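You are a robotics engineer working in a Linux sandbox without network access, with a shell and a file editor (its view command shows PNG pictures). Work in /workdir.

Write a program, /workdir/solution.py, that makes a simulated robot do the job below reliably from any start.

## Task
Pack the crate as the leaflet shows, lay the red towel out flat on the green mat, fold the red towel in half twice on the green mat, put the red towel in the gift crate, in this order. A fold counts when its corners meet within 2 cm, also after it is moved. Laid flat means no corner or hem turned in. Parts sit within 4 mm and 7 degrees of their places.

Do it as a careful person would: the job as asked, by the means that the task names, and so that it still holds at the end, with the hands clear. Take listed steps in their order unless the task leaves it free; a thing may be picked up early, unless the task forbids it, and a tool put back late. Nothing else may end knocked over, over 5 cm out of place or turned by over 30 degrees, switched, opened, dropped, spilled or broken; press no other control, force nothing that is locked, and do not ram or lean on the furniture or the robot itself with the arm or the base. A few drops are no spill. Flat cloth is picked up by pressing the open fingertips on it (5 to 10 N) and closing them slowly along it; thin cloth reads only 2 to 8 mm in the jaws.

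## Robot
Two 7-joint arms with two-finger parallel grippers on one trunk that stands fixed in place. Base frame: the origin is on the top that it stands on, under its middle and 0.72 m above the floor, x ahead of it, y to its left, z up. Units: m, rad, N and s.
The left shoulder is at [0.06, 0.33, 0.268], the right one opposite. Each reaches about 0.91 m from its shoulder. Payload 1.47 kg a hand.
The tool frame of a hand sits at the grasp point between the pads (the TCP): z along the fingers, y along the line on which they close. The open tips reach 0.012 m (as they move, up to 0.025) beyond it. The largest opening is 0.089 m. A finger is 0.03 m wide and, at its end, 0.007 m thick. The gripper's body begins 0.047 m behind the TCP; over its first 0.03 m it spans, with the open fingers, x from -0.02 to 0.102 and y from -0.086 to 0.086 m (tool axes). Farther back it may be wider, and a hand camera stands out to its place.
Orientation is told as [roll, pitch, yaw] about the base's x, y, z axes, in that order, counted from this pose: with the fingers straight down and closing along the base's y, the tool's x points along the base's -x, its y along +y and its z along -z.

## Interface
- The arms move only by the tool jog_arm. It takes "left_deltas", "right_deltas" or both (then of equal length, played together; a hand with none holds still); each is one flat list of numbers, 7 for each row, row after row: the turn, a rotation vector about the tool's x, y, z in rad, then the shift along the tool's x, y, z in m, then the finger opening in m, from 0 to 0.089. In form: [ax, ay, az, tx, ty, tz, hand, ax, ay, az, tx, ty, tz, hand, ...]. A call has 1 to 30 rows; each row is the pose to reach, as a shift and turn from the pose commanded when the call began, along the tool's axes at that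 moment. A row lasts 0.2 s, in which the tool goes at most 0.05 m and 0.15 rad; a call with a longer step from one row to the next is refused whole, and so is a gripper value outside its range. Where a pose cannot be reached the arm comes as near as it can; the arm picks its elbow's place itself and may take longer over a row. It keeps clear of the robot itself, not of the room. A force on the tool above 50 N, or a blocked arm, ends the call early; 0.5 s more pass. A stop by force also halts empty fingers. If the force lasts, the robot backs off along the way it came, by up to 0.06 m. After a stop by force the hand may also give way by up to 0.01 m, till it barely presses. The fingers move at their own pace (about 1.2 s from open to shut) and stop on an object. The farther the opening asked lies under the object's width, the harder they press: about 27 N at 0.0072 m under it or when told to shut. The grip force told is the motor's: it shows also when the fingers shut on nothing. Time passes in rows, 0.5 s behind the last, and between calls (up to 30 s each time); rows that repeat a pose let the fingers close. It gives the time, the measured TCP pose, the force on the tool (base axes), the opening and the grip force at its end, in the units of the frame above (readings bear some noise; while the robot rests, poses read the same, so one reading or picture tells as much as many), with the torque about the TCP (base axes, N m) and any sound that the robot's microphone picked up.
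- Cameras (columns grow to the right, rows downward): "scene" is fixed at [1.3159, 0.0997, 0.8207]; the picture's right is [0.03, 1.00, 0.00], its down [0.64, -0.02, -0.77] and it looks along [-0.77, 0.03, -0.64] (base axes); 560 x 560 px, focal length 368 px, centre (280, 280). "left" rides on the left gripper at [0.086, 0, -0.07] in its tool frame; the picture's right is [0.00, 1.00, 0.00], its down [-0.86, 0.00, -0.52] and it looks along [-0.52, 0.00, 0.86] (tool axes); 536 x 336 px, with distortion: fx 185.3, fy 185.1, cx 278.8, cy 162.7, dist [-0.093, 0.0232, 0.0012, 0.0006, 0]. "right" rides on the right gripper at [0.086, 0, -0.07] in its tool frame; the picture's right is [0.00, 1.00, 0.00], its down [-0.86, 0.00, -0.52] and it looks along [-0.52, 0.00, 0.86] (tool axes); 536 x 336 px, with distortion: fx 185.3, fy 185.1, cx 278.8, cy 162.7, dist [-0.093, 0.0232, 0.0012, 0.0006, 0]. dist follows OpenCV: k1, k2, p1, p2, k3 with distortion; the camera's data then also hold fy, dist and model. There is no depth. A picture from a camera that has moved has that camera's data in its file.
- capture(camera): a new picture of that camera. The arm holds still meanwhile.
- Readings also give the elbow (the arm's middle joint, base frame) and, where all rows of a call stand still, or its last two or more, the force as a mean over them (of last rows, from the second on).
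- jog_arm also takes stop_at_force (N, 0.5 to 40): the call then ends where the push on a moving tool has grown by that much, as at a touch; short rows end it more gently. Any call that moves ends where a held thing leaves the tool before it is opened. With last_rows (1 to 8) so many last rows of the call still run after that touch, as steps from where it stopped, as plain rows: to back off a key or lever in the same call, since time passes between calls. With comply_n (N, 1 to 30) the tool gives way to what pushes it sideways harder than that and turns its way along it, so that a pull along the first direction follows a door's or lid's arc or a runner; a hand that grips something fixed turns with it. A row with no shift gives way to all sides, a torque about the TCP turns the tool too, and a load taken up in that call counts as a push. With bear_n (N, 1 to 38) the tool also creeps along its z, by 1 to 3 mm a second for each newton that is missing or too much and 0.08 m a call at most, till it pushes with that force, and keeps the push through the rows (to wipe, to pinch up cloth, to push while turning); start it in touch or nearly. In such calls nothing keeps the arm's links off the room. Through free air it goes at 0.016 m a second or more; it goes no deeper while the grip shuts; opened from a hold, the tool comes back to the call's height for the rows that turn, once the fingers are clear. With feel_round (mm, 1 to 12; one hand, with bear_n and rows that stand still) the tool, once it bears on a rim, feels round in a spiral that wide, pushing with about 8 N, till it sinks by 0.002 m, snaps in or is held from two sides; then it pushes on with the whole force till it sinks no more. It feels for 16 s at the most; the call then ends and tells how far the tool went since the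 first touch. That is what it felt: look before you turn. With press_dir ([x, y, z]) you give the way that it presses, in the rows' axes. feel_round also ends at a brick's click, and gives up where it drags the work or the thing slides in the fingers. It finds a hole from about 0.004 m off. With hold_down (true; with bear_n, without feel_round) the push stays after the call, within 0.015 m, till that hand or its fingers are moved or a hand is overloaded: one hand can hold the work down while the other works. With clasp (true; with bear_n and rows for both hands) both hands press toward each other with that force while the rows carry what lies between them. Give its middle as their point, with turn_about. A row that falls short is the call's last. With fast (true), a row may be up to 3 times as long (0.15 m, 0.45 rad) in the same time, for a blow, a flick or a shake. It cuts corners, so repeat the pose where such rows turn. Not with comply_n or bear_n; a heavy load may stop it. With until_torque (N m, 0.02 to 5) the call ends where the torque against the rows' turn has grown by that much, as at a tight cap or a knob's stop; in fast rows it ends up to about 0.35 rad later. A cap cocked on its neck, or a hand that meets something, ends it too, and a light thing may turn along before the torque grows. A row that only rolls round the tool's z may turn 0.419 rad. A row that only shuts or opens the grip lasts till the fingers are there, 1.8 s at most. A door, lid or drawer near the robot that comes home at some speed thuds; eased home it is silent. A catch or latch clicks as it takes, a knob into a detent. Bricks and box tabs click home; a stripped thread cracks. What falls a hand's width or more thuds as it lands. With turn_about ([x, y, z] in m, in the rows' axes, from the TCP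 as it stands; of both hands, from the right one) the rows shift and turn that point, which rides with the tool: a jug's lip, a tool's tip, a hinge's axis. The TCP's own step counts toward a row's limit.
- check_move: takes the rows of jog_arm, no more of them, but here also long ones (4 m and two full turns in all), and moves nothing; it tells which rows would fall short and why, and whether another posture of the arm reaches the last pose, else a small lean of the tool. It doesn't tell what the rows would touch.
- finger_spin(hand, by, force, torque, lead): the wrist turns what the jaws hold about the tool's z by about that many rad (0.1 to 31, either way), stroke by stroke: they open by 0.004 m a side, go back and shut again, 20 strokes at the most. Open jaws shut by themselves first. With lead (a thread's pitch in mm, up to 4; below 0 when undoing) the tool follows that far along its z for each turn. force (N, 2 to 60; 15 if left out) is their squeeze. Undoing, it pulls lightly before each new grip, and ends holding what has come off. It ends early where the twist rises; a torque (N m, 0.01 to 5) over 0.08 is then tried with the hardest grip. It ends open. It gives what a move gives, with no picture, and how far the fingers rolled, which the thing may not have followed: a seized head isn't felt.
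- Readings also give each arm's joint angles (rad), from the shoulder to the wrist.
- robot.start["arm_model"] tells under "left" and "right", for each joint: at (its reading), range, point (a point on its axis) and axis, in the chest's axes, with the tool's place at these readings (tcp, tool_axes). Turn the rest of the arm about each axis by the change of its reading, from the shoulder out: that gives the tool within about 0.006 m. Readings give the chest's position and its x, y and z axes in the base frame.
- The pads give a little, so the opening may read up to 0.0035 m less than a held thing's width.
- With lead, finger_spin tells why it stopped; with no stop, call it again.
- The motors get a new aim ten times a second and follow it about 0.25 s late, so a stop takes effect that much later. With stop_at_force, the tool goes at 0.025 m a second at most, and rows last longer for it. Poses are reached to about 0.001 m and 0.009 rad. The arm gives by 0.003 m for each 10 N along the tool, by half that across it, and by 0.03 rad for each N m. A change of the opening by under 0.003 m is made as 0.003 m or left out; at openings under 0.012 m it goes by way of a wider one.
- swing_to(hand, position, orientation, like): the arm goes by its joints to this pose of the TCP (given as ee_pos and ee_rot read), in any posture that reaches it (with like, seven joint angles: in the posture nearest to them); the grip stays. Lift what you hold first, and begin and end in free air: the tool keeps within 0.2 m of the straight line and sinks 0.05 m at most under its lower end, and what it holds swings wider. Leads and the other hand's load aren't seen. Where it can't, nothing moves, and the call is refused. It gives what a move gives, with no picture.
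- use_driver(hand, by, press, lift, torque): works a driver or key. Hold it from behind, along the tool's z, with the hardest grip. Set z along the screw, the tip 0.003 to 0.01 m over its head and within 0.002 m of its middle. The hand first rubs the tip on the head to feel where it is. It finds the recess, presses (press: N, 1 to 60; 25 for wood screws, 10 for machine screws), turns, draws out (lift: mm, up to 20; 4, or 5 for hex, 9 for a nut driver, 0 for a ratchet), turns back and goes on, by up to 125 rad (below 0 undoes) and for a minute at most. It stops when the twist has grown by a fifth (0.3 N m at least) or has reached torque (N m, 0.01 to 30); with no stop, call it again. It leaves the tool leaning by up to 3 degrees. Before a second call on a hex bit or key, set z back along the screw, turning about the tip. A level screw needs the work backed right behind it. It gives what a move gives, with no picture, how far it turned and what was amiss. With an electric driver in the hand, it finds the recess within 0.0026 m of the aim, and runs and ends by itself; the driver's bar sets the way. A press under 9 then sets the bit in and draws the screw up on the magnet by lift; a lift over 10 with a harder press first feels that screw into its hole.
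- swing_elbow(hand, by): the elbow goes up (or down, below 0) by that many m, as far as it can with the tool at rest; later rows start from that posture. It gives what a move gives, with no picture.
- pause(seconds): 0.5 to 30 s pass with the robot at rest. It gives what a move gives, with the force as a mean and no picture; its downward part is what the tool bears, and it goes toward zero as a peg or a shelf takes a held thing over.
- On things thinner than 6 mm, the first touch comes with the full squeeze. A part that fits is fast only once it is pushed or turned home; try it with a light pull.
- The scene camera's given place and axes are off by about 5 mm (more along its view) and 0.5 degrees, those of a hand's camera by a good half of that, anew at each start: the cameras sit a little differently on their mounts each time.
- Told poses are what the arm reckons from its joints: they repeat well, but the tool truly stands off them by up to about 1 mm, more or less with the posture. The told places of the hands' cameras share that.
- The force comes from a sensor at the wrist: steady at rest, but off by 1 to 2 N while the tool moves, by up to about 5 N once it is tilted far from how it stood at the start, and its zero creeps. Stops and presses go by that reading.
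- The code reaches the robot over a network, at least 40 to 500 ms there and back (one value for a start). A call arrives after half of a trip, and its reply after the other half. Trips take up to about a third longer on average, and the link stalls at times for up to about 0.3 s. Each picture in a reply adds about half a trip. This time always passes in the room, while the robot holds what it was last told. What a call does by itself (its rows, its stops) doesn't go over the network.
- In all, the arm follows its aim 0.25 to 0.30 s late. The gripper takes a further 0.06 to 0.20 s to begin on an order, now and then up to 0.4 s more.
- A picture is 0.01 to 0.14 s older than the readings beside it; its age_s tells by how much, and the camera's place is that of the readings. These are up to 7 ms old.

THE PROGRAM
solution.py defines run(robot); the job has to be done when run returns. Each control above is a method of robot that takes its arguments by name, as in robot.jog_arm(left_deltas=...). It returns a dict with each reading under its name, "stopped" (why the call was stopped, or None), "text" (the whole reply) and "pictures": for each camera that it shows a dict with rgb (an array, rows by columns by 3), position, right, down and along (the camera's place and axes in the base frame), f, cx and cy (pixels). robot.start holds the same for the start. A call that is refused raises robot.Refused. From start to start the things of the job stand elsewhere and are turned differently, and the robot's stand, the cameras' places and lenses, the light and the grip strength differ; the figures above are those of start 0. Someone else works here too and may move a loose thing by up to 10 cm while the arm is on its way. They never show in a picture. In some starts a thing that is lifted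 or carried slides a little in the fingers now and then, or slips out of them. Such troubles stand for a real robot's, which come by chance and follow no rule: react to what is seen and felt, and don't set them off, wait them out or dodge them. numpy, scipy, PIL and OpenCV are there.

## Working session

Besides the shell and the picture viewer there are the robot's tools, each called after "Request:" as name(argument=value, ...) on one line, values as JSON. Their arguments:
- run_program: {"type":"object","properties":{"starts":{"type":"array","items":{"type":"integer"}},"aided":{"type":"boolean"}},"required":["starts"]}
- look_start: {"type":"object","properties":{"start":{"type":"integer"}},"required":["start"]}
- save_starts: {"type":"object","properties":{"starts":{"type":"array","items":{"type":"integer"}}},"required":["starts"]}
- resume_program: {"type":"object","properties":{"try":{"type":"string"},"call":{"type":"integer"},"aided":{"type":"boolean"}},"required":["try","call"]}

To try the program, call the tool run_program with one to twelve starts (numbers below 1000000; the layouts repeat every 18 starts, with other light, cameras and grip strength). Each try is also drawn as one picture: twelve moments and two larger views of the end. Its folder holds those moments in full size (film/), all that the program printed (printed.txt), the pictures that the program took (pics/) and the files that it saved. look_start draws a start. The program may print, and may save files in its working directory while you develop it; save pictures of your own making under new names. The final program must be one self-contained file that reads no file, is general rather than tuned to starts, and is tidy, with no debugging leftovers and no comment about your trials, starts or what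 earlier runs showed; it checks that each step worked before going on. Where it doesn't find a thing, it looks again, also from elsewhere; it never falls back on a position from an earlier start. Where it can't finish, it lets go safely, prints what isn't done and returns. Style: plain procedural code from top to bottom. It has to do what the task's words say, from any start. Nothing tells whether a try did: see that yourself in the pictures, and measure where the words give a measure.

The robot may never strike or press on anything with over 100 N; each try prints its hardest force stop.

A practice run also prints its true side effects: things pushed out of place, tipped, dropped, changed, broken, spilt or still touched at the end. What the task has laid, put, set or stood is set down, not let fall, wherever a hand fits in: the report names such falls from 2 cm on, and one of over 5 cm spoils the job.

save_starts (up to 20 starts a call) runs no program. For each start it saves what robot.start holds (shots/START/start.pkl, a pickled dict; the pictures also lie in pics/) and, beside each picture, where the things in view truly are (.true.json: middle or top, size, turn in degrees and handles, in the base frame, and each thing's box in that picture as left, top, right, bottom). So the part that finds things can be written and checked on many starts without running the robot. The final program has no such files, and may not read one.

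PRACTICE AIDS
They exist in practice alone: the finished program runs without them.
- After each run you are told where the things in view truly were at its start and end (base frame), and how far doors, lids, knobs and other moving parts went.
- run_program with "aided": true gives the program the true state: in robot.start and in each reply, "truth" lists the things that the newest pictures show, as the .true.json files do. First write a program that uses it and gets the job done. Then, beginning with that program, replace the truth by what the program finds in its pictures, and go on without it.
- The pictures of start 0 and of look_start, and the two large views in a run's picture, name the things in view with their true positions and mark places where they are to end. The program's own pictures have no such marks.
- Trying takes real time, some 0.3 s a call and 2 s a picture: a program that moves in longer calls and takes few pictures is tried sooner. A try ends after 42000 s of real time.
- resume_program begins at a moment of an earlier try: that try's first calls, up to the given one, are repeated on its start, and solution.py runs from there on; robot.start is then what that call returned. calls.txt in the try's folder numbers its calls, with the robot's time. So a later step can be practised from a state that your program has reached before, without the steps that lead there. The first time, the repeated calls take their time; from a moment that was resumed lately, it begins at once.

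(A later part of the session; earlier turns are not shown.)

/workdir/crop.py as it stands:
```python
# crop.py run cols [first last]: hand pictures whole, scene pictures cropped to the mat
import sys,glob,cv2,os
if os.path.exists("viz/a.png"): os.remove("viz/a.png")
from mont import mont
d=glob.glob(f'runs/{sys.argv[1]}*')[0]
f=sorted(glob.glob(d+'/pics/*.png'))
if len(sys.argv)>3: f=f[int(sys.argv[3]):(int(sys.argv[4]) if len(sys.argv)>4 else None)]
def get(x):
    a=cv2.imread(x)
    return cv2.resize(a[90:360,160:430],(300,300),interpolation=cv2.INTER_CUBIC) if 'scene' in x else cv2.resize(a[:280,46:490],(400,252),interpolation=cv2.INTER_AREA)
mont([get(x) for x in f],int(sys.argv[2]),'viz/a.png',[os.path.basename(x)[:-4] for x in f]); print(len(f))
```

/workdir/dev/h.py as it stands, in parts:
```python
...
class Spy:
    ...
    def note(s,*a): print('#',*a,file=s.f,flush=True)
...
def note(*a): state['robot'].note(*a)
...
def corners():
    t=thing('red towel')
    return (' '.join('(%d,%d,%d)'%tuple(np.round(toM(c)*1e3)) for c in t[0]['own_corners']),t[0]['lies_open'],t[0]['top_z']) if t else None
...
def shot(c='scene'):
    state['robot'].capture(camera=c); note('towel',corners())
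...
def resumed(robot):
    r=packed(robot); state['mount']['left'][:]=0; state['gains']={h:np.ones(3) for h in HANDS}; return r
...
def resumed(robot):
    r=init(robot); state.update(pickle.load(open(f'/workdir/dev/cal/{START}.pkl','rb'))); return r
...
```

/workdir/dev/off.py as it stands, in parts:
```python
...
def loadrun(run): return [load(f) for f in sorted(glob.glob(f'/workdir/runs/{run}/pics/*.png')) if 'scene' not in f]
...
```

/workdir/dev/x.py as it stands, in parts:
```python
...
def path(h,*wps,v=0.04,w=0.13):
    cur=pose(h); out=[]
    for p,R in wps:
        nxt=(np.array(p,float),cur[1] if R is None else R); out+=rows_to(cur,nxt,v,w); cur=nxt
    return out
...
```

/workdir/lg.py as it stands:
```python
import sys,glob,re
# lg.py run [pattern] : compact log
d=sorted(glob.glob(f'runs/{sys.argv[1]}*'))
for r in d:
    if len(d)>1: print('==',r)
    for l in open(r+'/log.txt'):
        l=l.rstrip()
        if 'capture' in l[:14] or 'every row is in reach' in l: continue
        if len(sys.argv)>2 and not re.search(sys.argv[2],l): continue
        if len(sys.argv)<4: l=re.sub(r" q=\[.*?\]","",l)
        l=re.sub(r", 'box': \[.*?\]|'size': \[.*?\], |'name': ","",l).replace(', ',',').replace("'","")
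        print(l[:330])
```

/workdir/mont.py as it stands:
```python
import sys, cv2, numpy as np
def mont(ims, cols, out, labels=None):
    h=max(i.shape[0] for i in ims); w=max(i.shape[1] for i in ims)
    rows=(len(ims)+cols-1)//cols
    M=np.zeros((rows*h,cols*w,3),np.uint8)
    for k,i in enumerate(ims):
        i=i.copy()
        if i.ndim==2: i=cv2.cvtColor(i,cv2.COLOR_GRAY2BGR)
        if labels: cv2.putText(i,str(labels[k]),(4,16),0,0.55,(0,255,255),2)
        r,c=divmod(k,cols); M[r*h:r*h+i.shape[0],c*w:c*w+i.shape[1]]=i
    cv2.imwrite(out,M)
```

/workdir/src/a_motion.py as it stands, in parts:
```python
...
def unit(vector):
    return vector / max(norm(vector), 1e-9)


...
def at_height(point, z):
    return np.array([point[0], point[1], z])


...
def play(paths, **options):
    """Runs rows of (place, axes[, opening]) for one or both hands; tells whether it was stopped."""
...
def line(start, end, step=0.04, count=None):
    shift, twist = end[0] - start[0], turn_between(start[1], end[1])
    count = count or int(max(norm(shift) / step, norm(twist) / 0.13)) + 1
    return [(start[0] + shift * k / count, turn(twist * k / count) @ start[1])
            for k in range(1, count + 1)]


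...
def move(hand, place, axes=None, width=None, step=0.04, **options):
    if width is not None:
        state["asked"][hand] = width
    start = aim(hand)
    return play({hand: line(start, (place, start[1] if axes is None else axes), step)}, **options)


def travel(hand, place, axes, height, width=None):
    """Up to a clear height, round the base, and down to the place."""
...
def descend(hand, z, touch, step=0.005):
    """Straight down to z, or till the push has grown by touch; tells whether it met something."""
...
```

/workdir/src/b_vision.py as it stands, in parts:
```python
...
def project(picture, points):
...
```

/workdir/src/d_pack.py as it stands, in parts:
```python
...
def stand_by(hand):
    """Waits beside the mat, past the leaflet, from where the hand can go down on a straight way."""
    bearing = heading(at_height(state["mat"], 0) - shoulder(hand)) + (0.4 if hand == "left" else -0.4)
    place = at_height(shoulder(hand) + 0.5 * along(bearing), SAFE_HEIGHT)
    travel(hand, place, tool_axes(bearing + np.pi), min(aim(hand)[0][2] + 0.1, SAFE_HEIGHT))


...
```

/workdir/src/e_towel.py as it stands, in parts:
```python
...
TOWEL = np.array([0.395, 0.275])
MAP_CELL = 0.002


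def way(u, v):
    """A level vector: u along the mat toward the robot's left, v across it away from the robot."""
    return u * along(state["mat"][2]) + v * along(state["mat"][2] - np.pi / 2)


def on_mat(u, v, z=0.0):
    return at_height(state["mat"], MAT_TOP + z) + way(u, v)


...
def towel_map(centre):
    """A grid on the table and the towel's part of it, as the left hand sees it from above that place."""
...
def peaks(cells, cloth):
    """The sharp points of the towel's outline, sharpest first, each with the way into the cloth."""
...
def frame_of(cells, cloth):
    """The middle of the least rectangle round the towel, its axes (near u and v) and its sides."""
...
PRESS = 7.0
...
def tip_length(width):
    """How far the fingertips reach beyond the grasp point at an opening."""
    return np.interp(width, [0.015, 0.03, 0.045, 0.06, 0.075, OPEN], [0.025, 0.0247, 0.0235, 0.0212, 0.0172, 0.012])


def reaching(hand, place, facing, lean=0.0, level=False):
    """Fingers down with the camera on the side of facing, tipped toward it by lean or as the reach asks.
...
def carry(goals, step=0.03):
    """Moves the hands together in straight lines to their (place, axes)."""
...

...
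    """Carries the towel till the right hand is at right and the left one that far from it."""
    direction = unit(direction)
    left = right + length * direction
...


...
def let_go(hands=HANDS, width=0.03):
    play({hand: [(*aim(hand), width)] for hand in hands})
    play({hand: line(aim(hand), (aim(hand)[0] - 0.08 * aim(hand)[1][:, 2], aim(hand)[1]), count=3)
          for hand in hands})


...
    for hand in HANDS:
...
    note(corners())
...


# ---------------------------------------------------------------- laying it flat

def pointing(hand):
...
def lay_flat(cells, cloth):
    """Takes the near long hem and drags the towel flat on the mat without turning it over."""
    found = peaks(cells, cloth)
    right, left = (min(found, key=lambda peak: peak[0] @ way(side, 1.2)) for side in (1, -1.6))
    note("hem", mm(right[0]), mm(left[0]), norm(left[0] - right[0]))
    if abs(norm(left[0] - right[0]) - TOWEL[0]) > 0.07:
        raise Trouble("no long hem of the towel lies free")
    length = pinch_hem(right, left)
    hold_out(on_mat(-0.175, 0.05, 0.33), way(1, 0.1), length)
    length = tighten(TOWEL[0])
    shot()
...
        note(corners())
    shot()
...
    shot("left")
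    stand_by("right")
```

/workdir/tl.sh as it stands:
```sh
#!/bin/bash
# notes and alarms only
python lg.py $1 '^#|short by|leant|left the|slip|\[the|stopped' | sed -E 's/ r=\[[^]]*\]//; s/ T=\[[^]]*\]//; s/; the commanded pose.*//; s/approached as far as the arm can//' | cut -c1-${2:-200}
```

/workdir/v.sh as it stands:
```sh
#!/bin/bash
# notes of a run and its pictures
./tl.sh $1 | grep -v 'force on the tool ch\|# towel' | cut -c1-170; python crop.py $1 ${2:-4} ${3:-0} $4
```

Request:
resume_program(try="055_start5", call=69, aided=true)

```text
start 5: the program ran to its end; ended at 236 s after 38 calls; force stops 0; side effects: none; picture: runs/064_start5/film.png
truly, at the start (base frame, m): long divider middle [0.544, 0.056, 0.031], turned -135.0 degrees; short divider middle [0.47, 0.067, 0.031], turned -135.0 degrees; short divider middle [0.428, 0.11, 0.031], turned -135.0 degrees; greeting board middle [0.527, 0.166, 0.049], turned 135.0 degrees; tea tin middle [0.586, -0.022, 0.035], turned -142.0 degrees; candle tin middle [0.58, 0.261, 0.031], turned -117.0 degrees; cocoa tin middle [0.718, 0.091, 0.033], turned 60.0 degrees; red towel middle [0.299, 0.305, 0.024], its own corners [[0.327, 0.315, 0.004], [0.226, 0.309, 0.004], [0.358, 0.266, 0.037], [0.448, 0.267, 0.004]], 23% lying open; green mat top [0.29, 0.368, 0.003], turned 135.0 degrees; gift crate leaflet middle [0.391, -0.132, 0.133], turned 136.0 degrees
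truly, at the end (base frame, m): long divider middle [0.544, 0.056, 0.031], turned -135.0 degrees; short divider middle [0.47, 0.067, 0.031], turned -135.0 degrees; short divider middle [0.428, 0.11, 0.031], turned -135.0 degrees; greeting board middle [0.527, 0.166, 0.049], turned 135.0 degrees; tea tin middle [0.586, -0.022, 0.035], turned -142.0 degrees; candle tin middle [0.58, 0.261, 0.031], turned -117.0 degrees; cocoa tin middle [0.718, 0.091, 0.033], turned 60.0 degrees; red towel middle [0.281, 0.366, 0.006], its own corners [[0.209, 0.587, 0.014], [0.51, 0.334, 0.004], [0.353, 0.155, 0.004], [0.082, 0.419, 0.004]], 82% lying open; green mat top [0.29, 0.368, 0.003], turned 135.0 degrees; gift crate top [0.064, 0.686, 0.005], turned 135.0 degrees; gift crate leaflet middle [0.391, -0.132, 0.133], turned 136.0 degrees
```

```bash
cd /workdir && ./v.sh 064_start5 4 2
```

```text
# map ((86,198,10) (-193,86,6) (-173,-146,1) (132,-10,1),0.61,0.042)
# hem (-173,-147,2) (145,-19,2) 0.3432375270858363
# closed left 0.005 18.7
# gathered left (119,5,2) 0.002 11.3 ((110,191,0) (-193,86,6) (-173,-146,1) (134,-11,4),0.64,0.042)
# closed right 0.0026 13.3
# gathered right (-159,-115,2) 0.0023 23.6 ((106,192,5) (-190,86,8) (-175,-132,1) (134,-11,4),0.62,0.041)
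# taut 0.3699274531302894 ((209,103,100) (-168,77,90) (-185,64,283) (193,80,274),0.12,0.322)
# ((190,191,94) (-189,250,110) (-190,223,297) (183,175,280),0.16,0.326)
# ((191,184,4) (-189,233,16) (-190,222,205) (184,173,192),0.15,0.236)
# ((206,192,12) (-180,209,-2) (-195,-1,40) (184,-18,36),0.79,0.077)
# ((212,100,12) (-180,132,1) (-197,-100,1) (180,-109,3),0.81,0.036)
# ((212,98,11) (-180,132,1) (-196,-100,1) (181,-106,1),0.78,0.027)
# map ((212,98,11) (-180,132,1) (-195,-106,1) (183,-111,1),0.82,0.029)
# flat (7,5,0) [0.3971 0.2317] 0.9851408116763142
4
```

View /workdir/viz/a.png

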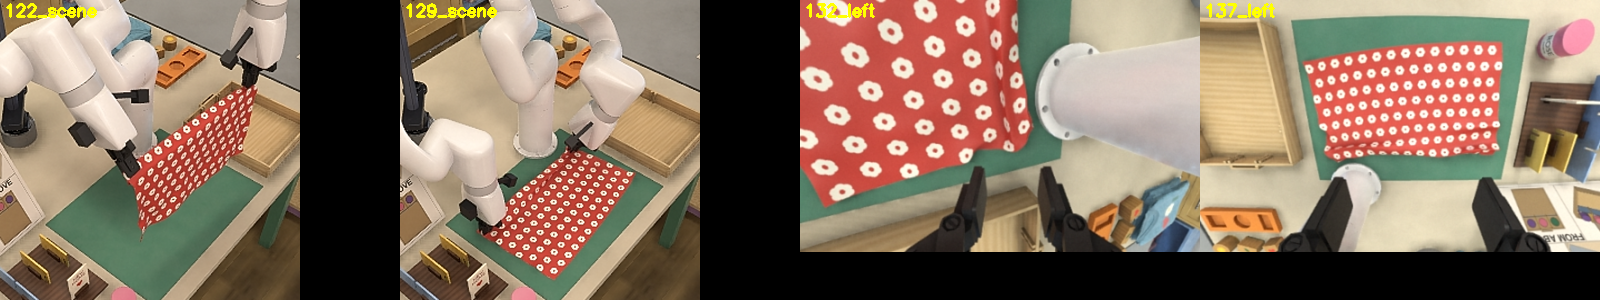

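```bash
cd /workdir && python - <<'EOF'
p='src/e_towel.py'; s=open(p).read()
s=s.replace('''def hold_out(right, direction, length, step=0.03):''','''def hold_out(right, direction, length, step=0.03, level=False):''')
s=s.replace('''    carry({"right": (right, reaching("right", right, direction)),
           "left": (left, reaching("left", left, -direction))}, step)''','''    carry({"right": (right, reaching("right", right, direction, level=level)),
           "left": (left, reaching("left", left, -direction, level=level))}, step)''')
a=s.index('    for v, z, step in ((0.19')
s=s[:a]+'''    for v, z, step in ((0.2, 0.33, 0.03), (0.2, 0.24, 0.02), (0.03, 0.085, 0.02), (-0.06, 0.046, 0.01)):
        hold_out(on_mat(-length / 2, v, z), way(1, 0), length, step, level=z < 0.1)
        note(corners())
    shot()
    spread_ridges(way(0, -1))
    shot("left")
    stand_by("right")
'''
s=s.replace('''# ---------------------------------------------------------------- laying it flat
''','''def spread_ridges(outward):
    """Undoes both pinches: the fingertips press on the cloth and the outer ones draw it outward."""
    for hand in HANDS:
        descend(hand, 0.012, 2.0, step=0.0015)
    widths = np.r_[0.0, 0.0, np.arange(0.015, 0.066, 0.005), 0.065]
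    play({hand: [(aim(hand)[0] + width / 2 * outward + (0.025 - tip_length(width)) * aim(hand)[1][:, 2],
                  aim(hand)[1], width) for width in widths] for hand in HANDS}, bear_n=PRESS)
    note(corners())
    let_go(width=0.065)


# ---------------------------------------------------------------- laying it flat
''')
open(p,'w').write(s)
EOF
grep -n "capture" runs/064_start5/calls.txt | tail -5
```

```text
71:71 153.7 s capture
94:94 207.9 s capture
100:100 220.0 s capture
103:103 224.4 s capture
107:107 235.4 s capture
```

Request:
resume_program(try="055_start5", call=69, aided=true)

```text
start 5: the program ran to its end; ended at 249 s after 43 calls; force stops 0; side effects: none; picture: runs/065_start5/film.png
truly, at the start (base frame, m): long divider middle [0.544, 0.056, 0.031], turned -135.0 degrees; short divider middle [0.47, 0.067, 0.031], turned -135.0 degrees; short divider middle [0.428, 0.11, 0.031], turned -135.0 degrees; greeting board middle [0.527, 0.166, 0.049], turned 135.0 degrees; tea tin middle [0.586, -0.022, 0.035], turned -142.0 degrees; candle tin middle [0.58, 0.261, 0.031], turned -117.0 degrees; cocoa tin middle [0.718, 0.091, 0.033], turned 60.0 degrees; red towel middle [0.299, 0.305, 0.024], its own corners [[0.327, 0.315, 0.004], [0.226, 0.309, 0.004], [0.358, 0.266, 0.037], [0.448, 0.267, 0.004]], 23% lying open; green mat top [0.29, 0.368, 0.003], turned 135.0 degrees; gift crate leaflet middle [0.391, -0.132, 0.133], turned 136.0 degrees
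truly, at the end (base frame, m): long divider middle [0.544, 0.056, 0.031], turned -135.0 degrees; short divider middle [0.47, 0.067, 0.031], turned -135.0 degrees; short divider middle [0.428, 0.11, 0.031], turned -135.0 degrees; greeting board middle [0.527, 0.166, 0.049], turned 135.0 degrees; tea tin middle [0.586, -0.022, 0.035], turned -142.0 degrees; candle tin middle [0.58, 0.261, 0.031], turned -117.0 degrees; cocoa tin middle [0.718, 0.091, 0.033], turned 60.0 degrees; red towel middle [0.312, 0.39, 0.006], its own corners [[0.248, 0.616, 0.014], [0.539, 0.351, 0.004], [0.347, 0.155, 0.004], [0.128, 0.435, 0.004]], 84% lying open; green mat top [0.29, 0.368, 0.003], turned 135.0 degrees; gift crate top [0.064, 0.686, 0.005], turned 135.0 degrees; gift crate leaflet middle [0.391, -0.132, 0.133], turned 136.0 degrees
```

```bash
cd /workdir && ./v.sh 065_start5 4 2; grep -A1 bear_n runs/065_start5/log.txt | tail -4 | cut -c1-250
```

```text
# map ((86,198,10) (-193,86,6) (-173,-146,1) (132,-10,1),0.61,0.042)
# hem (-173,-147,2) (145,-19,2) 0.3432375270858363
# closed left 0.005 17.7
# gathered left (119,5,2) 0.002 22.6 ((110,192,1) (-193,86,6) (-173,-146,1) (135,-11,5),0.63,0.042)
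# closed right 0.0026 11.4
# gathered right (-159,-115,2) 0.0023 23.1 ((105,192,7) (-190,86,9) (-174,-132,1) (135,-11,5),0.61,0.041)
# taut 0.359551087620022 ((210,91,102) (-169,78,89) (-185,65,284) (196,67,284),0.15,0.323)
# ((196,207,103) (-183,245,111) (-184,238,300) (185,182,282),0.18,0.328)
# ((195,192,12) (-185,237,18) (-184,236,208) (184,181,192),0.17,0.238)
# ((214,214,2) (-173,233,-15) (-183,26,38) (185,10,39),0.77,0.081)
# ((205,146,11) (-188,164,1) (-192,-70,4) (163,-68,2),0.79,0.038)
# ((205,146,11) (-188,164,1) (-191,-110,1) (162,-67,1),0.84,0.023)
# map ((205,146,11) (-188,164,1) (-191,-110,1) (162,-67,1),0.84,0.023)
# flat (3,36,0) [0.3905 0.2527] 0.9316884131529951
4
--
36 jog_a t=236.2 (21) l n=14 p=[0.1054, 0.4271, 0.0356] r=[-0.005, 0.593, 2.344] F=[8.3, 10.5, -4.7] T=[-0.09, 0.23, -0.51] w=0.0634 g=0.0 q=[-1.37, -0.51, -0.54, 3.15, 0.06, 0.95, -2.63] {'bear_n': 7.0} 
36 jog_a t=236.2 (21) r n=14 p=[0.3503, 0.1818, 0.0232] r=[0.014, 0.002, -0.787] F=[0.6, 1.3, 6.0] T=[0.09, -0.13, 0.01] w=0.066 g=1.2 q=[0.74, 0.69, 0.36, 1.73, -0.34, 0.76, -1.09] {'bear_n': 7.0} 
# ('(205,146,11) (-188,164,1) (-191,-110,1) (162,-67,1)', 0.84, 0.023)
```

View /workdir/viz/a.png

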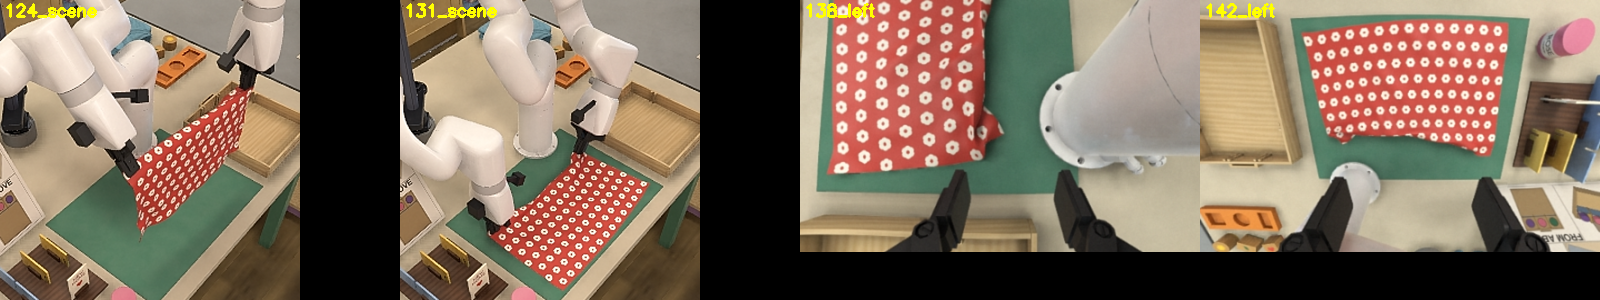

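```bash
cd /workdir && python - <<'EOF'
p='src/e_towel.py'; s=open(p).read()
s=s.replace('((0.2, 0.33, 0.03), (0.2, 0.24, 0.02), (0.03, 0.085, 0.02), (-0.06, 0.046, 0.01))','((0.2, 0.33, 0.03), (0.2, 0.24, 0.02), (0.03, 0.1, 0.02), (-0.025, 0.078, 0.02), (-0.005, 0.04, 0.01))')
s+='''

def draw_home(cells, cloth):
    """Presses a closed fingertip on each near corner and slides the towel to its place, which pulls it taut."""
    found, rows = peaks(cells, cloth), {}
    for hand, side in (("left", 1), ("right", -1)):
        tip, inward = max(found, key=lambda peak: peak[0] @ way(side, -1))
        shift = on_mat(side * (TOWEL[0] / 2 + 0.002), NEAR_HEM) - tip
        spot = at_height(tip + 0.024 * inward, MAT_TOP)
        axes = reaching(hand, spot + shift + 0.025 * UP, way(-side, 0))
        travel(hand, spot - 0.025 * axes[:, 2] + 0.035 * UP, axes, 0.1, 0.0)
        descend(hand, 0.012, 2.0, step=0.002)
        rows[hand] = [aim(hand)] * 2 + line(aim(hand), (aim(hand)[0] + at_height(shift, 0), axes), count=12)
        note("draw", hand, mm(tip), mm(tip + shift))
    play(rows, bear_n=4.0)
    note(corners())
    let_go(width=0.0)
    stand_by("right")
'''
s=s.replace('MAP_CELL = 0.002\n','MAP_CELL = 0.002\nNEAR_HEM = -0.11     # where the flat towel begins, across the mat from its middle\n')
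open(p,'w').write(s)
EOF
cat > solution.py <<'EOF'
import sys; sys.path.insert(0,'/workdir')
from dev.h import *
@guarded
def run(robot):
    r=resumed(robot)
    lay_flat(*towel_map(on_mat(0,0.05)))
    draw_home(*towel_map(on_mat(0,0.05)))
    m=towel_map(on_mat(0,0.04)); f=frame_of(*m); note('flat',mm(f[0]),f[2],m[1].sum()*4e-6/f[2].prod())
EOF
```

```text
(no output)
```

Request:
resume_program(try="055_start5", call=69, aided=true)

```text
start 5: the program ran to its end; ended at 233 s after 36 calls; force stops 0; side effects: gc towel is still touched; picture: runs/066_start5/film.png
truly, at the start (base frame, m): long divider middle [0.544, 0.056, 0.031], turned -135.0 degrees; short divider middle [0.47, 0.067, 0.031], turned -135.0 degrees; short divider middle [0.428, 0.11, 0.031], turned -135.0 degrees; greeting board middle [0.527, 0.166, 0.049], turned 135.0 degrees; tea tin middle [0.586, -0.022, 0.035], turned -142.0 degrees; candle tin middle [0.58, 0.261, 0.031], turned -117.0 degrees; cocoa tin middle [0.718, 0.091, 0.033], turned 60.0 degrees; red towel middle [0.299, 0.305, 0.024], its own corners [[0.327, 0.315, 0.004], [0.226, 0.309, 0.004], [0.358, 0.266, 0.037], [0.448, 0.267, 0.004]], 23% lying open; green mat top [0.29, 0.368, 0.003], turned 135.0 degrees; gift crate leaflet middle [0.391, -0.132, 0.133], turned 136.0 degrees
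truly, at the end (base frame, m): long divider middle [0.544, 0.056, 0.031], turned -135.0 degrees; short divider middle [0.47, 0.067, 0.031], turned -135.0 degrees; short divider middle [0.428, 0.11, 0.031], turned -135.0 degrees; greeting board middle [0.527, 0.166, 0.049], turned 135.0 degrees; tea tin middle [0.586, -0.022, 0.035], turned -142.0 degrees; candle tin middle [0.58, 0.261, 0.031], turned -117.0 degrees; cocoa tin middle [0.718, 0.091, 0.033], turned 60.0 degrees; red towel middle [0.331, 0.414, 0.007], its own corners [[0.267, 0.635, 0.017], [0.553, 0.367, 0.003], [0.41, 0.217, 0.004], [0.148, 0.467, 0.004]], 76% lying open; green mat top [0.29, 0.368, 0.003], turned 135.0 degrees; gift crate top [0.064, 0.686, 0.005], turned 135.0 degrees; gift crate middle [0.032, 0.654, 0.021], turned 135.0 degrees; gift crate leaflet middle [0.391, -0.132, 0.133], turned 136.0 degrees
```

```bash
cd /workdir && ./v.sh 066_start5 4 3; grep bear_n runs/066_start5/log.txt | tail -4 | cut -c1-250
```

```text
# map ((86,198,10) (-193,86,6) (-173,-146,1) (132,-10,1),0.61,0.042)
# hem (-173,-147,2) (145,-19,2) 0.3432375270858363
# closed left 0.005 17.7
# gathered left (119,5,2) 0.002 22.6 ((110,192,1) (-193,86,6) (-173,-146,1) (135,-11,5),0.63,0.042)
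# closed right 0.0026 12.0
# gathered right (-159,-115,2) 0.0023 23.1 ((105,192,6) (-189,87,8) (-174,-130,1) (135,-11,5),0.61,0.041)
# taut 0.3592045770608335 ((209,92,102) (-171,76,90) (-186,64,286) (195,68,284),0.15,0.324)
# ((195,206,102) (-185,246,113) (-182,236,302) (184,181,281),0.18,0.329)
# ((196,190,12) (-185,234,19) (-183,234,209) (185,181,192),0.17,0.238)
# ((214,206,8) (-170,230,-14) (-190,34,55) (185,10,55),0.75,0.092)
# ((204,173,14) (-185,190,-2) (-192,-29,34) (170,-44,35),0.82,0.071)
# ((205,173,14) (-185,190,-2) (-192,-12,1) (170,-30,1),0.79,0.037)
# FAILED Trouble(a hand would come too near its own base) [(run,6),(lay_flat,1213),(spread_ridges,1066),(play,125)]
1
7 jog_a t=172.0 (16) l n=13 p=[0.2047, 0.4623, 0.0342] r=[0.002, 0.3, 2.063] F=[-4.7, -0.8, 7.2] T=[0.05, 0.38, -0.06] w=0.005 g=17.7 q=[-0.74, -0.42, -0.26, 3.09, 0.28, 0.62, -2.29] {'bear_n': 7.0} 
15 jog_a t=198.4 (28) r n=13 p=[0.3221, 0.1764, 0.0295] r=[0.005, 0.004, -0.915] F=[0.7, 1.4, 6.7] T=[0.06, 0.02, 0.01] w=0.0026 g=12.0 q=[0.84, 0.62, 0.28, 1.82, -0.24, 0.73, -0.98] {'bear_n': 7.0} 
```

View /workdir/viz/a.png

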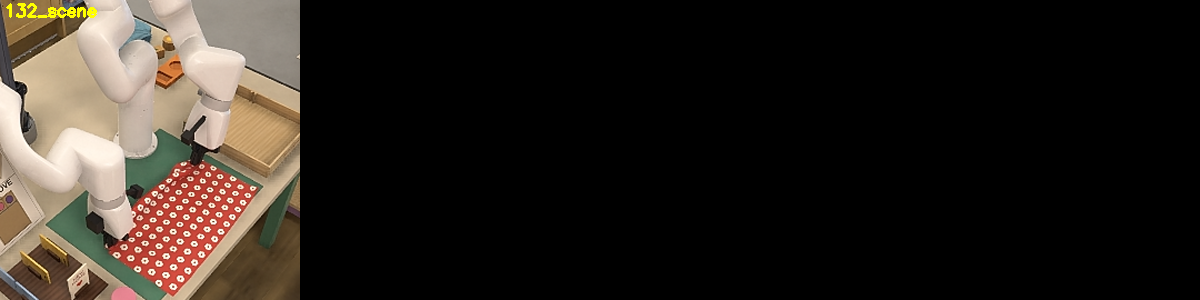

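```bash
cd /workdir && python - <<'EOF'
p='src/e_towel.py'; s=open(p).read()
s=s.replace('''    for hand in HANDS:
        descend(hand, 0.012, 2.0, step=0.0015)
''','''    for hand in HANDS:
        place, axes = aim(hand)
        move(hand, place, reaching(hand, place + 0.033 * outward, unit(at_height(axes[:, 0], 0)), level=True))
        descend(hand, 0.012, 2.0, step=0.0015)
''')
open(p,'w').write(s)
EOF
tail -3 runs/066_start5/calls.txt; cat > solution.py <<'EOF'
import sys; sys.path.insert(0,'/workdir')
from dev.h import *
@guarded
def run(robot):
    r=resumed(robot)
    spread_ridges(way(0,-1)); stand_by('right')
    draw_home(*towel_map(on_mat(0,0.05)))
    m=towel_map(on_mat(0,0.04)); f=frame_of(*m); note('flat',mm(f[0]),f[2],m[1].sum()*4e-6/f[2].prod())
EOF
grep -n capture runs/066_start5/calls.txt | tail -1
```

```text
103 227.8 s capture
104 230.1 s jog_arm
105 232.9 s jog_arm
103:103 227.8 s capture
```

Request:
resume_program(try="066_start5", call=103, aided=true)

```text
start 5: the program ran to its end; ended at 288 s after 23 calls; force stops 0; side effects: none; picture: runs/067_start5/film.png
truly, at the start (base frame, m): long divider middle [0.544, 0.056, 0.031], turned -135.0 degrees; short divider middle [0.47, 0.067, 0.031], turned -135.0 degrees; short divider middle [0.428, 0.11, 0.031], turned -135.0 degrees; greeting board middle [0.527, 0.166, 0.049], turned 135.0 degrees; tea tin middle [0.586, -0.022, 0.035], turned -142.0 degrees; candle tin middle [0.58, 0.261, 0.031], turned -117.0 degrees; cocoa tin middle [0.718, 0.091, 0.033], turned 60.0 degrees; red towel middle [0.299, 0.305, 0.024], its own corners [[0.327, 0.315, 0.004], [0.226, 0.309, 0.004], [0.358, 0.266, 0.037], [0.448, 0.267, 0.004]], 23% lying open; green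 mat top [0.29, 0.368, 0.003], turned 135.0 degrees; gift crate leaflet middle [0.391, -0.132, 0.133], turned 136.0 degrees
truly, at the end (base frame, m): long divider middle [0.544, 0.056, 0.031], turned -135.0 degrees; short divider middle [0.47, 0.067, 0.031], turned -135.0 degrees; short divider middle [0.428, 0.11, 0.031], turned -135.0 degrees; greeting board middle [0.527, 0.166, 0.049], turned 135.0 degrees; tea tin middle [0.586, -0.022, 0.035], turned -142.0 degrees; candle tin middle [0.58, 0.261, 0.031], turned -117.0 degrees; cocoa tin middle [0.718, 0.091, 0.033], turned 60.0 degrees; red towel middle [0.302, 0.406, 0.006], its own corners [[0.237, 0.63, 0.016], [0.533, 0.376, 0.004], [0.384, 0.205, 0.004], [0.088, 0.412, 0.004]], 86% lying open; green mat top [0.29, 0.368, 0.003], turned 135.0 degrees; gift crate top [0.064, 0.686, 0.005], turned 135.0 degrees; gift crate leaflet middle [0.391, -0.132, 0.133], turned 136.0 degrees
```

```bash
cd /workdir && ./v.sh 067_start5 4 -2; grep bear_n runs/067_start5/log.txt | tail -4 | cut -c1-250
```

```text
# ((205,173,14) (-186,186,0) (-192,-24,1) (165,-46,1),0.77,0.034)
# map ((205,173,14) (-187,185,0) (-193,-23,1) (158,-65,1),0.82,0.036)
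# draw left (169,-65,2) (199,-109,0)
# draw right (-204,-31,2) (-200,-109,0)
# ((223,148,13) (-167,178,1) (-182,-48,1) (174,-113,1),0.86,0.024)
# map ((223,148,13) (-166,177,1) (-182,-49,1) (174,-112,1),0.86,0.025)
# flat (20,45,0) [0.3958 0.2427] 0.9807981217646249
2
5 jog_a t=239.0 (19) l n=14 p=[0.1454, 0.462, 0.0287] r=[-0.012, 0.552, 2.344] F=[3.9, 0.4, 7.1] T=[0.34, 0.0, -0.09] w=0.0657 g=2.7 q=[-1.01, -0.38, -0.57, 3.09, 0.3, 0.77, -2.57] {'bear_n': 7.0} 
5 jog_a t=239.0 (19) r n=14 p=[0.3882, 0.2205, 0.0251] r=[0.016, -0.002, -0.79] F=[1.1, 0.0, 5.8] T=[0.13, -0.15, -0.01] w=0.0653 g=1.8 q=[0.82, 0.84, 0.29, 1.44, -0.29, 0.88, -1.15] {'bear_n': 7.0} 
17 jog_a t=274.7 (15) l n=14 p=[0.0986, 0.4497, 0.0305] r=[0.401, 0.202, 2.4] F=[3.1, -0.1, 2.4] T=[0.15, 0.18, -0.11] w=0.0 g=23.1 q=[-0.74, -0.43, -0.65, 3.04, -0.32, 0.93, -1.81] {'bear_n': 4.0} 
17 jog_a t=274.7 (15) r n=14 p=[0.3499, 0.1737, 0.0273] r=[0.0, 0.002, -0.785] F=[2.3, 1.3, 3.1] T=[0.07, -0.1, 0.05] w=0.0 g=19.5 q=[0.73, 0.67, 0.37, 1.76, -0.32, 0.78, -1.1] {'bear_n': 4.0} 
```

View /workdir/viz/a.png

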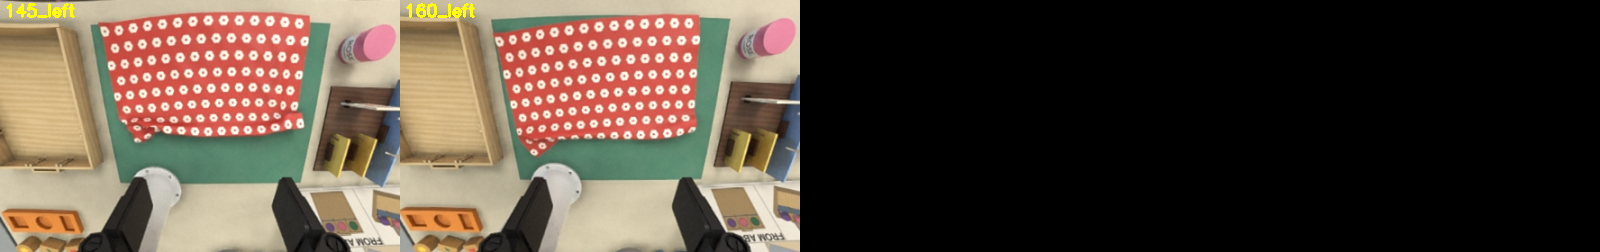

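```bash
cd /workdir && for r in 033 034 035 036 037; do echo == $r; tail -n +3 runs/${r}_start*/solution.py | cut -c1-220; done; ./tl.sh 037_start4 | grep '^#' | cut -c1-150
```

```text
== 033
@guarded
def run(robot):
    r=packed(robot); state['mount']['left'][:]=0; state['gains']={h:np.ones(3) for h in HANDS}
    hold_out(M(-0.17,0.08,0.34),U+0.1*V,0.33,0.8)
    D=tighten(0.33,0.39)
    hold_out(M(-0.17,0.17,0.3),U+0.2*V,D,1.1); hold_out(M(-0.17,0.17,0.25),U+0.2*V,D,1.1); shot()
    hold_out(M(-0.17,0.0,0.11),U+0.2*V,D,0.6,step=0.02); hold_out(M(-0.17,-0.13,0.11),U+0.2*V,D,0.2,-0.25,step=0.02); shot()
    let_go(); park('right')
    cells,cloth=towel_map('left',M(0.0,0.04)); note('first',corners())
    P=peaks(cells,cloth); note([mm(p[0]) for p in P])
    a=max(P,key=lambda p:p[0]@(V-0.6*U)); b=max(P,key=lambda p:p[0]@(V+0.6*U))
    pinch('left',*b,-U); pinch('right',*a,U); shot('left'); shot('right')
    D=norm(aim('left')[0]-aim('right')[0])
    hold_out(M(-0.16,0.05,0.34),U+0.1*V,0.33,0.8)
    D=tighten(0.33,0.39); shot()
    hold_out(M(-0.16,0.2,0.35),U+0.1*V,D,1.15); hold_out(M(-0.16,0.2,0.28),U+0.1*V,D,1.15); shot()
    hold_out(M(-0.16,-0.03,0.06),U,D,0.3,-0.25,step=0.02); shot()
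    hold_out(M(-0.16,-0.075,0.035),U,D,0.1,-0.35,step=0.01); shot()
    let_go(); park('right'); cells,cloth=towel_map('left',M(0.0,0.04)); note('end',corners()); note([mm(p[0]) for p in peaks(cells,cloth)])
== 034
@guarded
def run(robot):
    r=packed(robot); state['mount']['left'][:]=0; state['gains']={h:np.ones(3) for h in HANDS}
    stand_by('right')
    cells,cloth=towel_map('left',M(0.0,0.04)); note('first',corners())
    P=peaks(cells,cloth); note([mm(p[0]) for p in P])
    a=max(P,key=lambda p:p[0]@(V-0.6*U)); b=max(P,key=lambda p:p[0]@(V+0.6*U))
    pinch('left',*b,-U); pinch('right',*a,U); shot('left'); shot('right')
    D=norm(aim('left')[0]-aim('right')[0])
    hold_out(M(-0.16,0.05,0.34),U+0.1*V,0.33,0.8)
    D=tighten(0.33,0.39); shot()
    hold_out(M(-0.16,0.2,0.35),U+0.1*V,D,1.15); hold_out(M(-0.16,0.2,0.28),U+0.1*V,D,1.15); shot()
    hold_out(M(-0.16,-0.03,0.06),U,D,0.3,-0.25,step=0.02); shot()
    hold_out(M(-0.16,-0.075,0.035),U,D,0.1,-0.35,step=0.01); shot()
    let_go(); stand_by('right'); cells,cloth=towel_map('left',M(0.0,0.04)); note('end',corners()); note([mm(p[0]) for p in peaks(cells,cloth)])
== 035
@guarded
def run(robot):
    r=packed(robot); state['mount']['left'][:]=0; state['gains']={h:np.ones(3) for h in HANDS}
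    move('left',M(0.17,0.04,0.14))
    cells,cloth=towel_map('left',M(0.0,0.04)); note('first',corners())
    P=peaks(cells,cloth); note([mm(p[0]) for p in P])
    r.pause(seconds=10); shot('left')
    travel('left',M(0.14,0.03,0.05),tool_axes(rad(45),-0.4*V),0.12,OPEN); shot('left')
    travel('right',M(-0.14,-0.2,0.1),tool_axes(rad(45+180)),0.12,OPEN); shot('right')
== 036
def stroke(hand,a,b,axes,gap):
    off=-0.025*axes[:,2]+(gap+0.007*abs(axes[2,1])+0.015*abs(axes[2,0]))*UP
    move(hand,a+off+0.05*UP,axes,0.0); move(hand,a+off,step=0.015)
    move(hand,b+off,step=0.01); note('F',force(hand)); move(hand,b+off-0.04*axes[:,2]); shot(hand)
@guarded
def run(robot):
    r=packed(robot); state['mount']['left'][:]=0; state['gains']={h:np.ones(3) for h in HANDS}
    travel('left',M(0.14,0.03,0.15),along_hem('left',(0,-0.3)),0.12,0.0)
    stroke('left',M(0.13,-0.05),M(0.21,-0.115),along_hem('left',(0.1,-0.6)),0.005)
    move('left',M(0.17,0.04,0.14))
    travel('right',M(-0.14,-0.05,0.1),along_hem('right'),0.12,0.0)
    stroke('right',M(-0.14,-0.06),M(-0.215,-0.135),along_hem('right'),0.005)
    stand_by('right')
    cells,cloth=towel_map('left',M(0.0,0.04)); note('end',corners())
== 037
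@guarded
def run(robot):
    r=resumed(robot)
    travel('left',M(0.14,0.03,0.15),along_hem('left',(0,-0.3)),0.12,0.0)
    stroke('left',M(0.13,-0.064),M(0.195,-0.129),along_hem('left',(0.1,-0.7)),0.004)
    move('left',M(0.17,0.04,0.14))
    cells,cloth=towel_map('left',M(0.0,0.04)); note('flat',corners())
    pinch('left',M(0.187,0.016),-U,V,inset=0.015); shot('left')
    move('left',M(0.03,0.016,0.15),step=0.02); shot()
    move('left',M(-0.1,0.016,0.11),step=0.02); shot()
    move('left',M(-0.185,0.016,0.04),step=0.02); shot()
    set_fingers('left',0.025); move('left',M(-0.225,0.016,0.038),step=0.01); rise('left',0.15)
    cells,cloth=towel_map('left',M(-0.1,0.02)); note('end',corners())
# towel ((187,153,1) (-208,153,1) (-206,-121,8) (173,-114,19),0.98,0.022)
# flat ((187,153,1) (-208,153,1) (-206,-121,8) (173,-114,19),0.98,0.022)
# pinched left (187,16,0) 0.0023 27.6
# towel ((202,146,1) (-195,151,1) (-194,-117,8) (187,-107,16),0.94,0.038)
# towel ((65,33,45) (-195,151,1) (-194,-117,8) (68,18,62),0.66,0.141)
# towel ((-58,44,6) (-195,151,1) (-194,-117,8) (-78,23,30),0.49,0.104)
# towel ((-107,122,11) (-195,151,1) (-194,-117,8) (-129,21,17),0.45,0.034)
# end ((-215,153,5) (-195,151,1) (-194,-117,8) (-129,26,3),0.49,0.039)
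```

```bash
cd /workdir && python crop.py 037_start4 4
```

```text
8
```

View /workdir/viz/a.png

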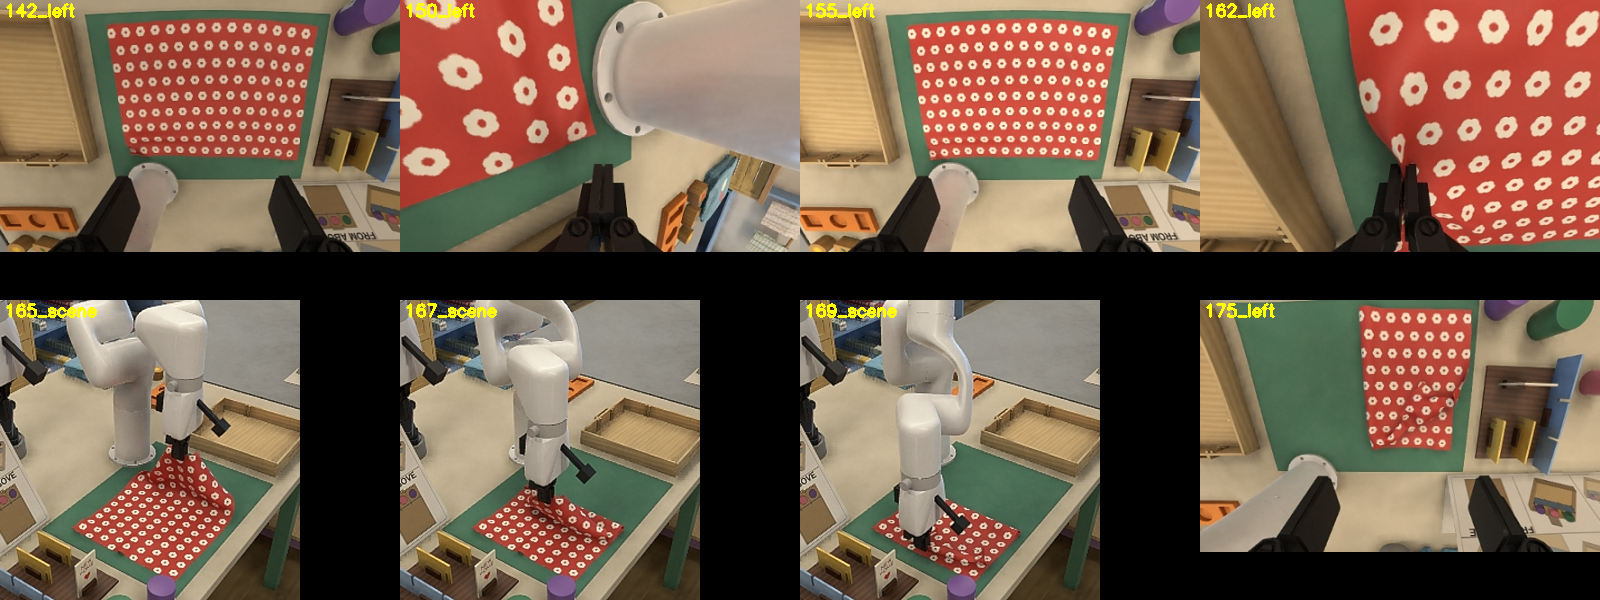

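```bash
cd /workdir && sed -n 84,135p dev/e_towel_old.txt; ./tl.sh 034_start4 | grep '^#' | cut -c1-150; ./tl.sh 036_start4 | grep '^#' | cut -c1-150
```

```text
def unpinch(inwards, span, press=3.0):
    """Presses the held ridges on what lies below and draws them flat with the outer fingers."""
    widths = np.r_[[0.0] * 5, np.linspace(0, span, 7)[2:], span]
    play({hand: [(aim(hand)[0] - width / 2 * inward, aim(hand)[1], width) for width in widths]
          for hand, inward in inwards.items()}, bear_n=press)
    carry({hand: (aim(hand)[0] - 0.06 * aim(hand)[1][:, 2], aim(hand)[1]) for hand in inwards})


def holds_cloth(hand):
    return opening(hand) > 0.001


def pointing(hand):
    """The way that a hand points when it holds the towel in the air."""
    return heading(state["hanging"] - shoulder(hand)) - (1.0 if hand == "left" else 0.0)


def level_hand(hand, lean=1.4):
    return tool_axes(pointing(hand) + np.pi, lean * along(pointing(hand)))


def farthest_seen(picture, top):
    """The towel's point that seems farthest from top, taken to lie in the upright plane under it."""
    across = np.cross(UP, unit(at_height(top - camera(picture)[0], 0)))
    plane = (top + np.arange(-0.2, 0.2, MAP_CELL)[:, None] * across
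             - np.arange(0, 0.65, MAP_CELL)[:, None, None] * UP)
    points = plane[cloth_on(picture, plane)]
    if len(points) < 300:
        raise Trouble("the towel does not hang from the hand")
    return points[np.argmax(np.linalg.norm((points - top) * [1.3, 1.3, 1], axis=1))]


def matched_point(pictures, seen):
    """Moves a point along the last picture's line of sight to where all show the same pattern round it."""
    eye = camera(pictures[-1])[0]
    offsets = grid((0, 0), 0.04, MAP_CELL).reshape(-1, 3)
    patch = seen + offsets[:, :1] * np.cross(UP, unit(seen - eye)) + offsets[:, 1:2] * UP
    scales = np.arange(0.45, 1.55, 0.01)
    patches = eye + scales[:, None, None] * (patch - eye)
    reds = [sample(cv2.GaussianBlur(coloured(picture, "red") * 1.0, (0, 0), 2.5), project(picture, patches))
            for picture in pictures]
    weights = np.exp(-(offsets ** 2).sum(1) / (2 * 0.02 ** 2))
    unlike = sum((red - reds[-1]) ** 2 @ weights for red in reds[:-1])
    return eye + scales[np.argmin(unlike)] * (seen - eye)


def lowest_corner(hand, top):
    """Where the lowest corner is of the towel that hangs from top, from views of the free hand."""
    ahead, aside = along(pointing(hand)), along(pointing(hand) + np.pi / 2)
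    tip, pictures = top - 0.28 * UP, []
    for side in (0.0, -0.05, 0.05, 0.0):
        z = max(tip[2], 0.43)
# first ((188,-8,3) (-177,-100,2) (-180,26,1) (134,158,1),0.74,0.04)
# [(214,-52,2),(-171,-151,2),(141,162,2),(-175,29,2)]
# pinched left (141,162,2) 0.002 27.6
# pinched right (-175,29,2) 0.0116 25.4
# towel ((198,17,3) (-170,-85,3) (-158,24,10) (130,154,13),0.71,0.042)
# towel ((198,17,3) (-170,-85,3) (-158,24,10) (130,154,13),0.71,0.042)
# taut 0.342 3.707959060728639
# towel ((195,83,83) (-196,60,75) (-148,72,315) (170,92,306),0.12,0.337)
# towel ((183,224,24) (-208,228,24) (-153,227,266) (163,241,246),0.14,0.279)
# towel ((188,198,-2) (-199,184,-1) (-155,-19,27) (162,-29,21),0.84,0.057)
# towel ((188,154,1) (-208,153,1) (-156,-69,2) (163,-72,8),0.86,0.034)
# FAILED Trouble(the left arm could not go where it was sent) [(run,17),(towel_map,881),(travel,188)]
# F [0.4 0.  0.1]
# towel ((187,153,1) (-208,153,1) (-182,-111,19) (167,-99,25),0.96,0.028)
# F [0.  0.2 0.1]
# towel ((187,153,1) (-208,153,1) (-206,-121,8) (167,-99,25),0.98,0.028)
# end ((187,153,1) (-208,153,1) (-206,-121,8) (167,-99,25),0.98,0.028)
```

```bash
cd /workdir && cat dev/off.py; cat runs/055_start5/pics/033_right.json | head -c 600; ls runs/055_start5/pics; grep -H 'lowest' runs/05[1-5]*/log.txt | cut -c1-190
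```

```text
import sys; sys.path.insert(0,'/workdir')
from dev.h import *
import json,os
from mont import mont
state.update(mount={h:np.zeros(6) for h in HANDS},gains={h:np.ones(3) for h in HANDS})
def load(f):
    d=json.load(open(f[:-4]+'.json')); d['rgb']=cv2.imread(f)[:,:,::-1]
    p=prepared(d,'left' if 'left' in f else 'right'); p['file']=f; return p
def loadrun(run): return [load(f) for f in sorted(glob.glob(f'/workdir/runs/{run}/pics/*.png')) if 'scene' not in f]
def truth(s):
    T={}
    for f in glob.glob(f'/workdir/shots/{s%18}/pics/*.true.json'):
        for t in json.load(open(f))['things']:
            p=np.array(t.get('centre',t.get('top'))); L=T.setdefault(t['name'],[])
            if not any(np.allclose(p,q) for q in L): L.append(p)
    return T
def overlay(pic,items,sc=2):
    im=cv2.resize(pic['rgb'][:,:,::-1].clip(0,255).astype(np.uint8),None,fx=sc,fy=sc,interpolation=cv2.INTER_CUBIC)
    for outline,frame,colour in items:
        v,f,q,n,w=find_edges(pic,outline,frame,colour,1.5); uv=project(pic,frame[0]+outline[:,0]@frame[1].T)
        for a,b,o in zip(uv[v],q[v],f[v]):
            cv2.circle(im,tuple(np.round((a+.5)*sc-.5).astype(int).tolist()),1,(255,0,0),-1)
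            if o: cv2.circle(im,tuple(np.round((b+.5)*sc-.5).astype(int).tolist()),1,(0,0,255),-1)
    return im
{"position": [0.2958, 0.0847, 0.6448], "right": [0.8673, -0.4978, -0.0008], "down": [-0.3251, -0.5653, -0.7581], "along": [0.3769, 0.6578, -0.6521], "f": 185.3, "cx": 278.8, "cy": 162.7, "fy": 185.1, "dist": [-0.093, 0.0232, 0.0012, 0.0006, 0], "model": "radial", "age_s": 0.049}000_left.json
000_left.png
000_right.json
000_right.png
000_scene.json
000_scene.png
004_right.json
004_right.png
008_left.json
008_left.png
010_left.json
010_left.png
025_right.json
025_right.png
028_right.json
028_right.png
030_right.json
030_right.png
033_right.json
033_right.png
051_left.json
051_left.png
075_scene.json
075_scene.png
089_left.json
089_left.png
115_scene.json
115_scene.png
122_scene.json
122_scene.png
129_left.json
129_left.png
runs/054_start2/log.txt:# lowest (-212,-38,459) 0.41399909472364793 ('(-211,-42,453) (-238,25,655) (-158,4,905) (-224,77,565)', 0.09, 0.908)
runs/054_start4/log.txt:# lowest (-214,17,598) 0.2745029649639509 ('(-216,-30,682) (-168,33,590) (-146,23,858) (-142,8,901)', 0.08, 0.916)
runs/055_start2/log.txt:# lowest (-175,78,567) 0.30526223669494407 ('(-210,-26,630) (-178,85,558) (-215,-33,720) (-197,-20,858)', 0.11, 0.901)
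runs/055_start4/log.txt:# lowest (-201,0,586) 0.28575967346005987 ('(-209,-22,632) (-176,76,553) (-151,-35,740) (-182,-18,852)', 0.12, 0.902)
runs/055_start5/log.txt:# lowest (-206,-24,578) 0.29697355567794237 ('(-184,89,624) (-202,11,550) (-141,-35,713) (-187,52,806)', 0.12, 0.894)
```

```bash
cd /workdir && cat > dev/t4.py <<'EOF'
from off import *
import re
ims=[]
for run in ('054_start4','055_start4','055_start5'):
    L=[l for l in open(f'/workdir/runs/{run}/log.txt') if 'lowest' in l][0]
    pts=[M(*(np.array(eval(x))/1e3)) for x in re.findall(r'\(-?\d+,-?\d+,-?\d+\)',L)]
    P=[p for p in loadrun(run) if p['hand']=='right'][2:6]
    for p in P:
        im=p['rgb'][:,:,::-1].astype(np.uint8).copy()
        for k,q in enumerate(pts):
            uv=project(p,q[None])[0]; cv2.circle(im,(int(uv[0]),int(uv[1])),4,(255,0,0) if k==0 else (0,255,255),1)
        ims.append(im[:200,100:500])
mont(ims,4,'/workdir/viz/a.png')
EOF
cd dev && python t4.py
```

```text
(no output)
```

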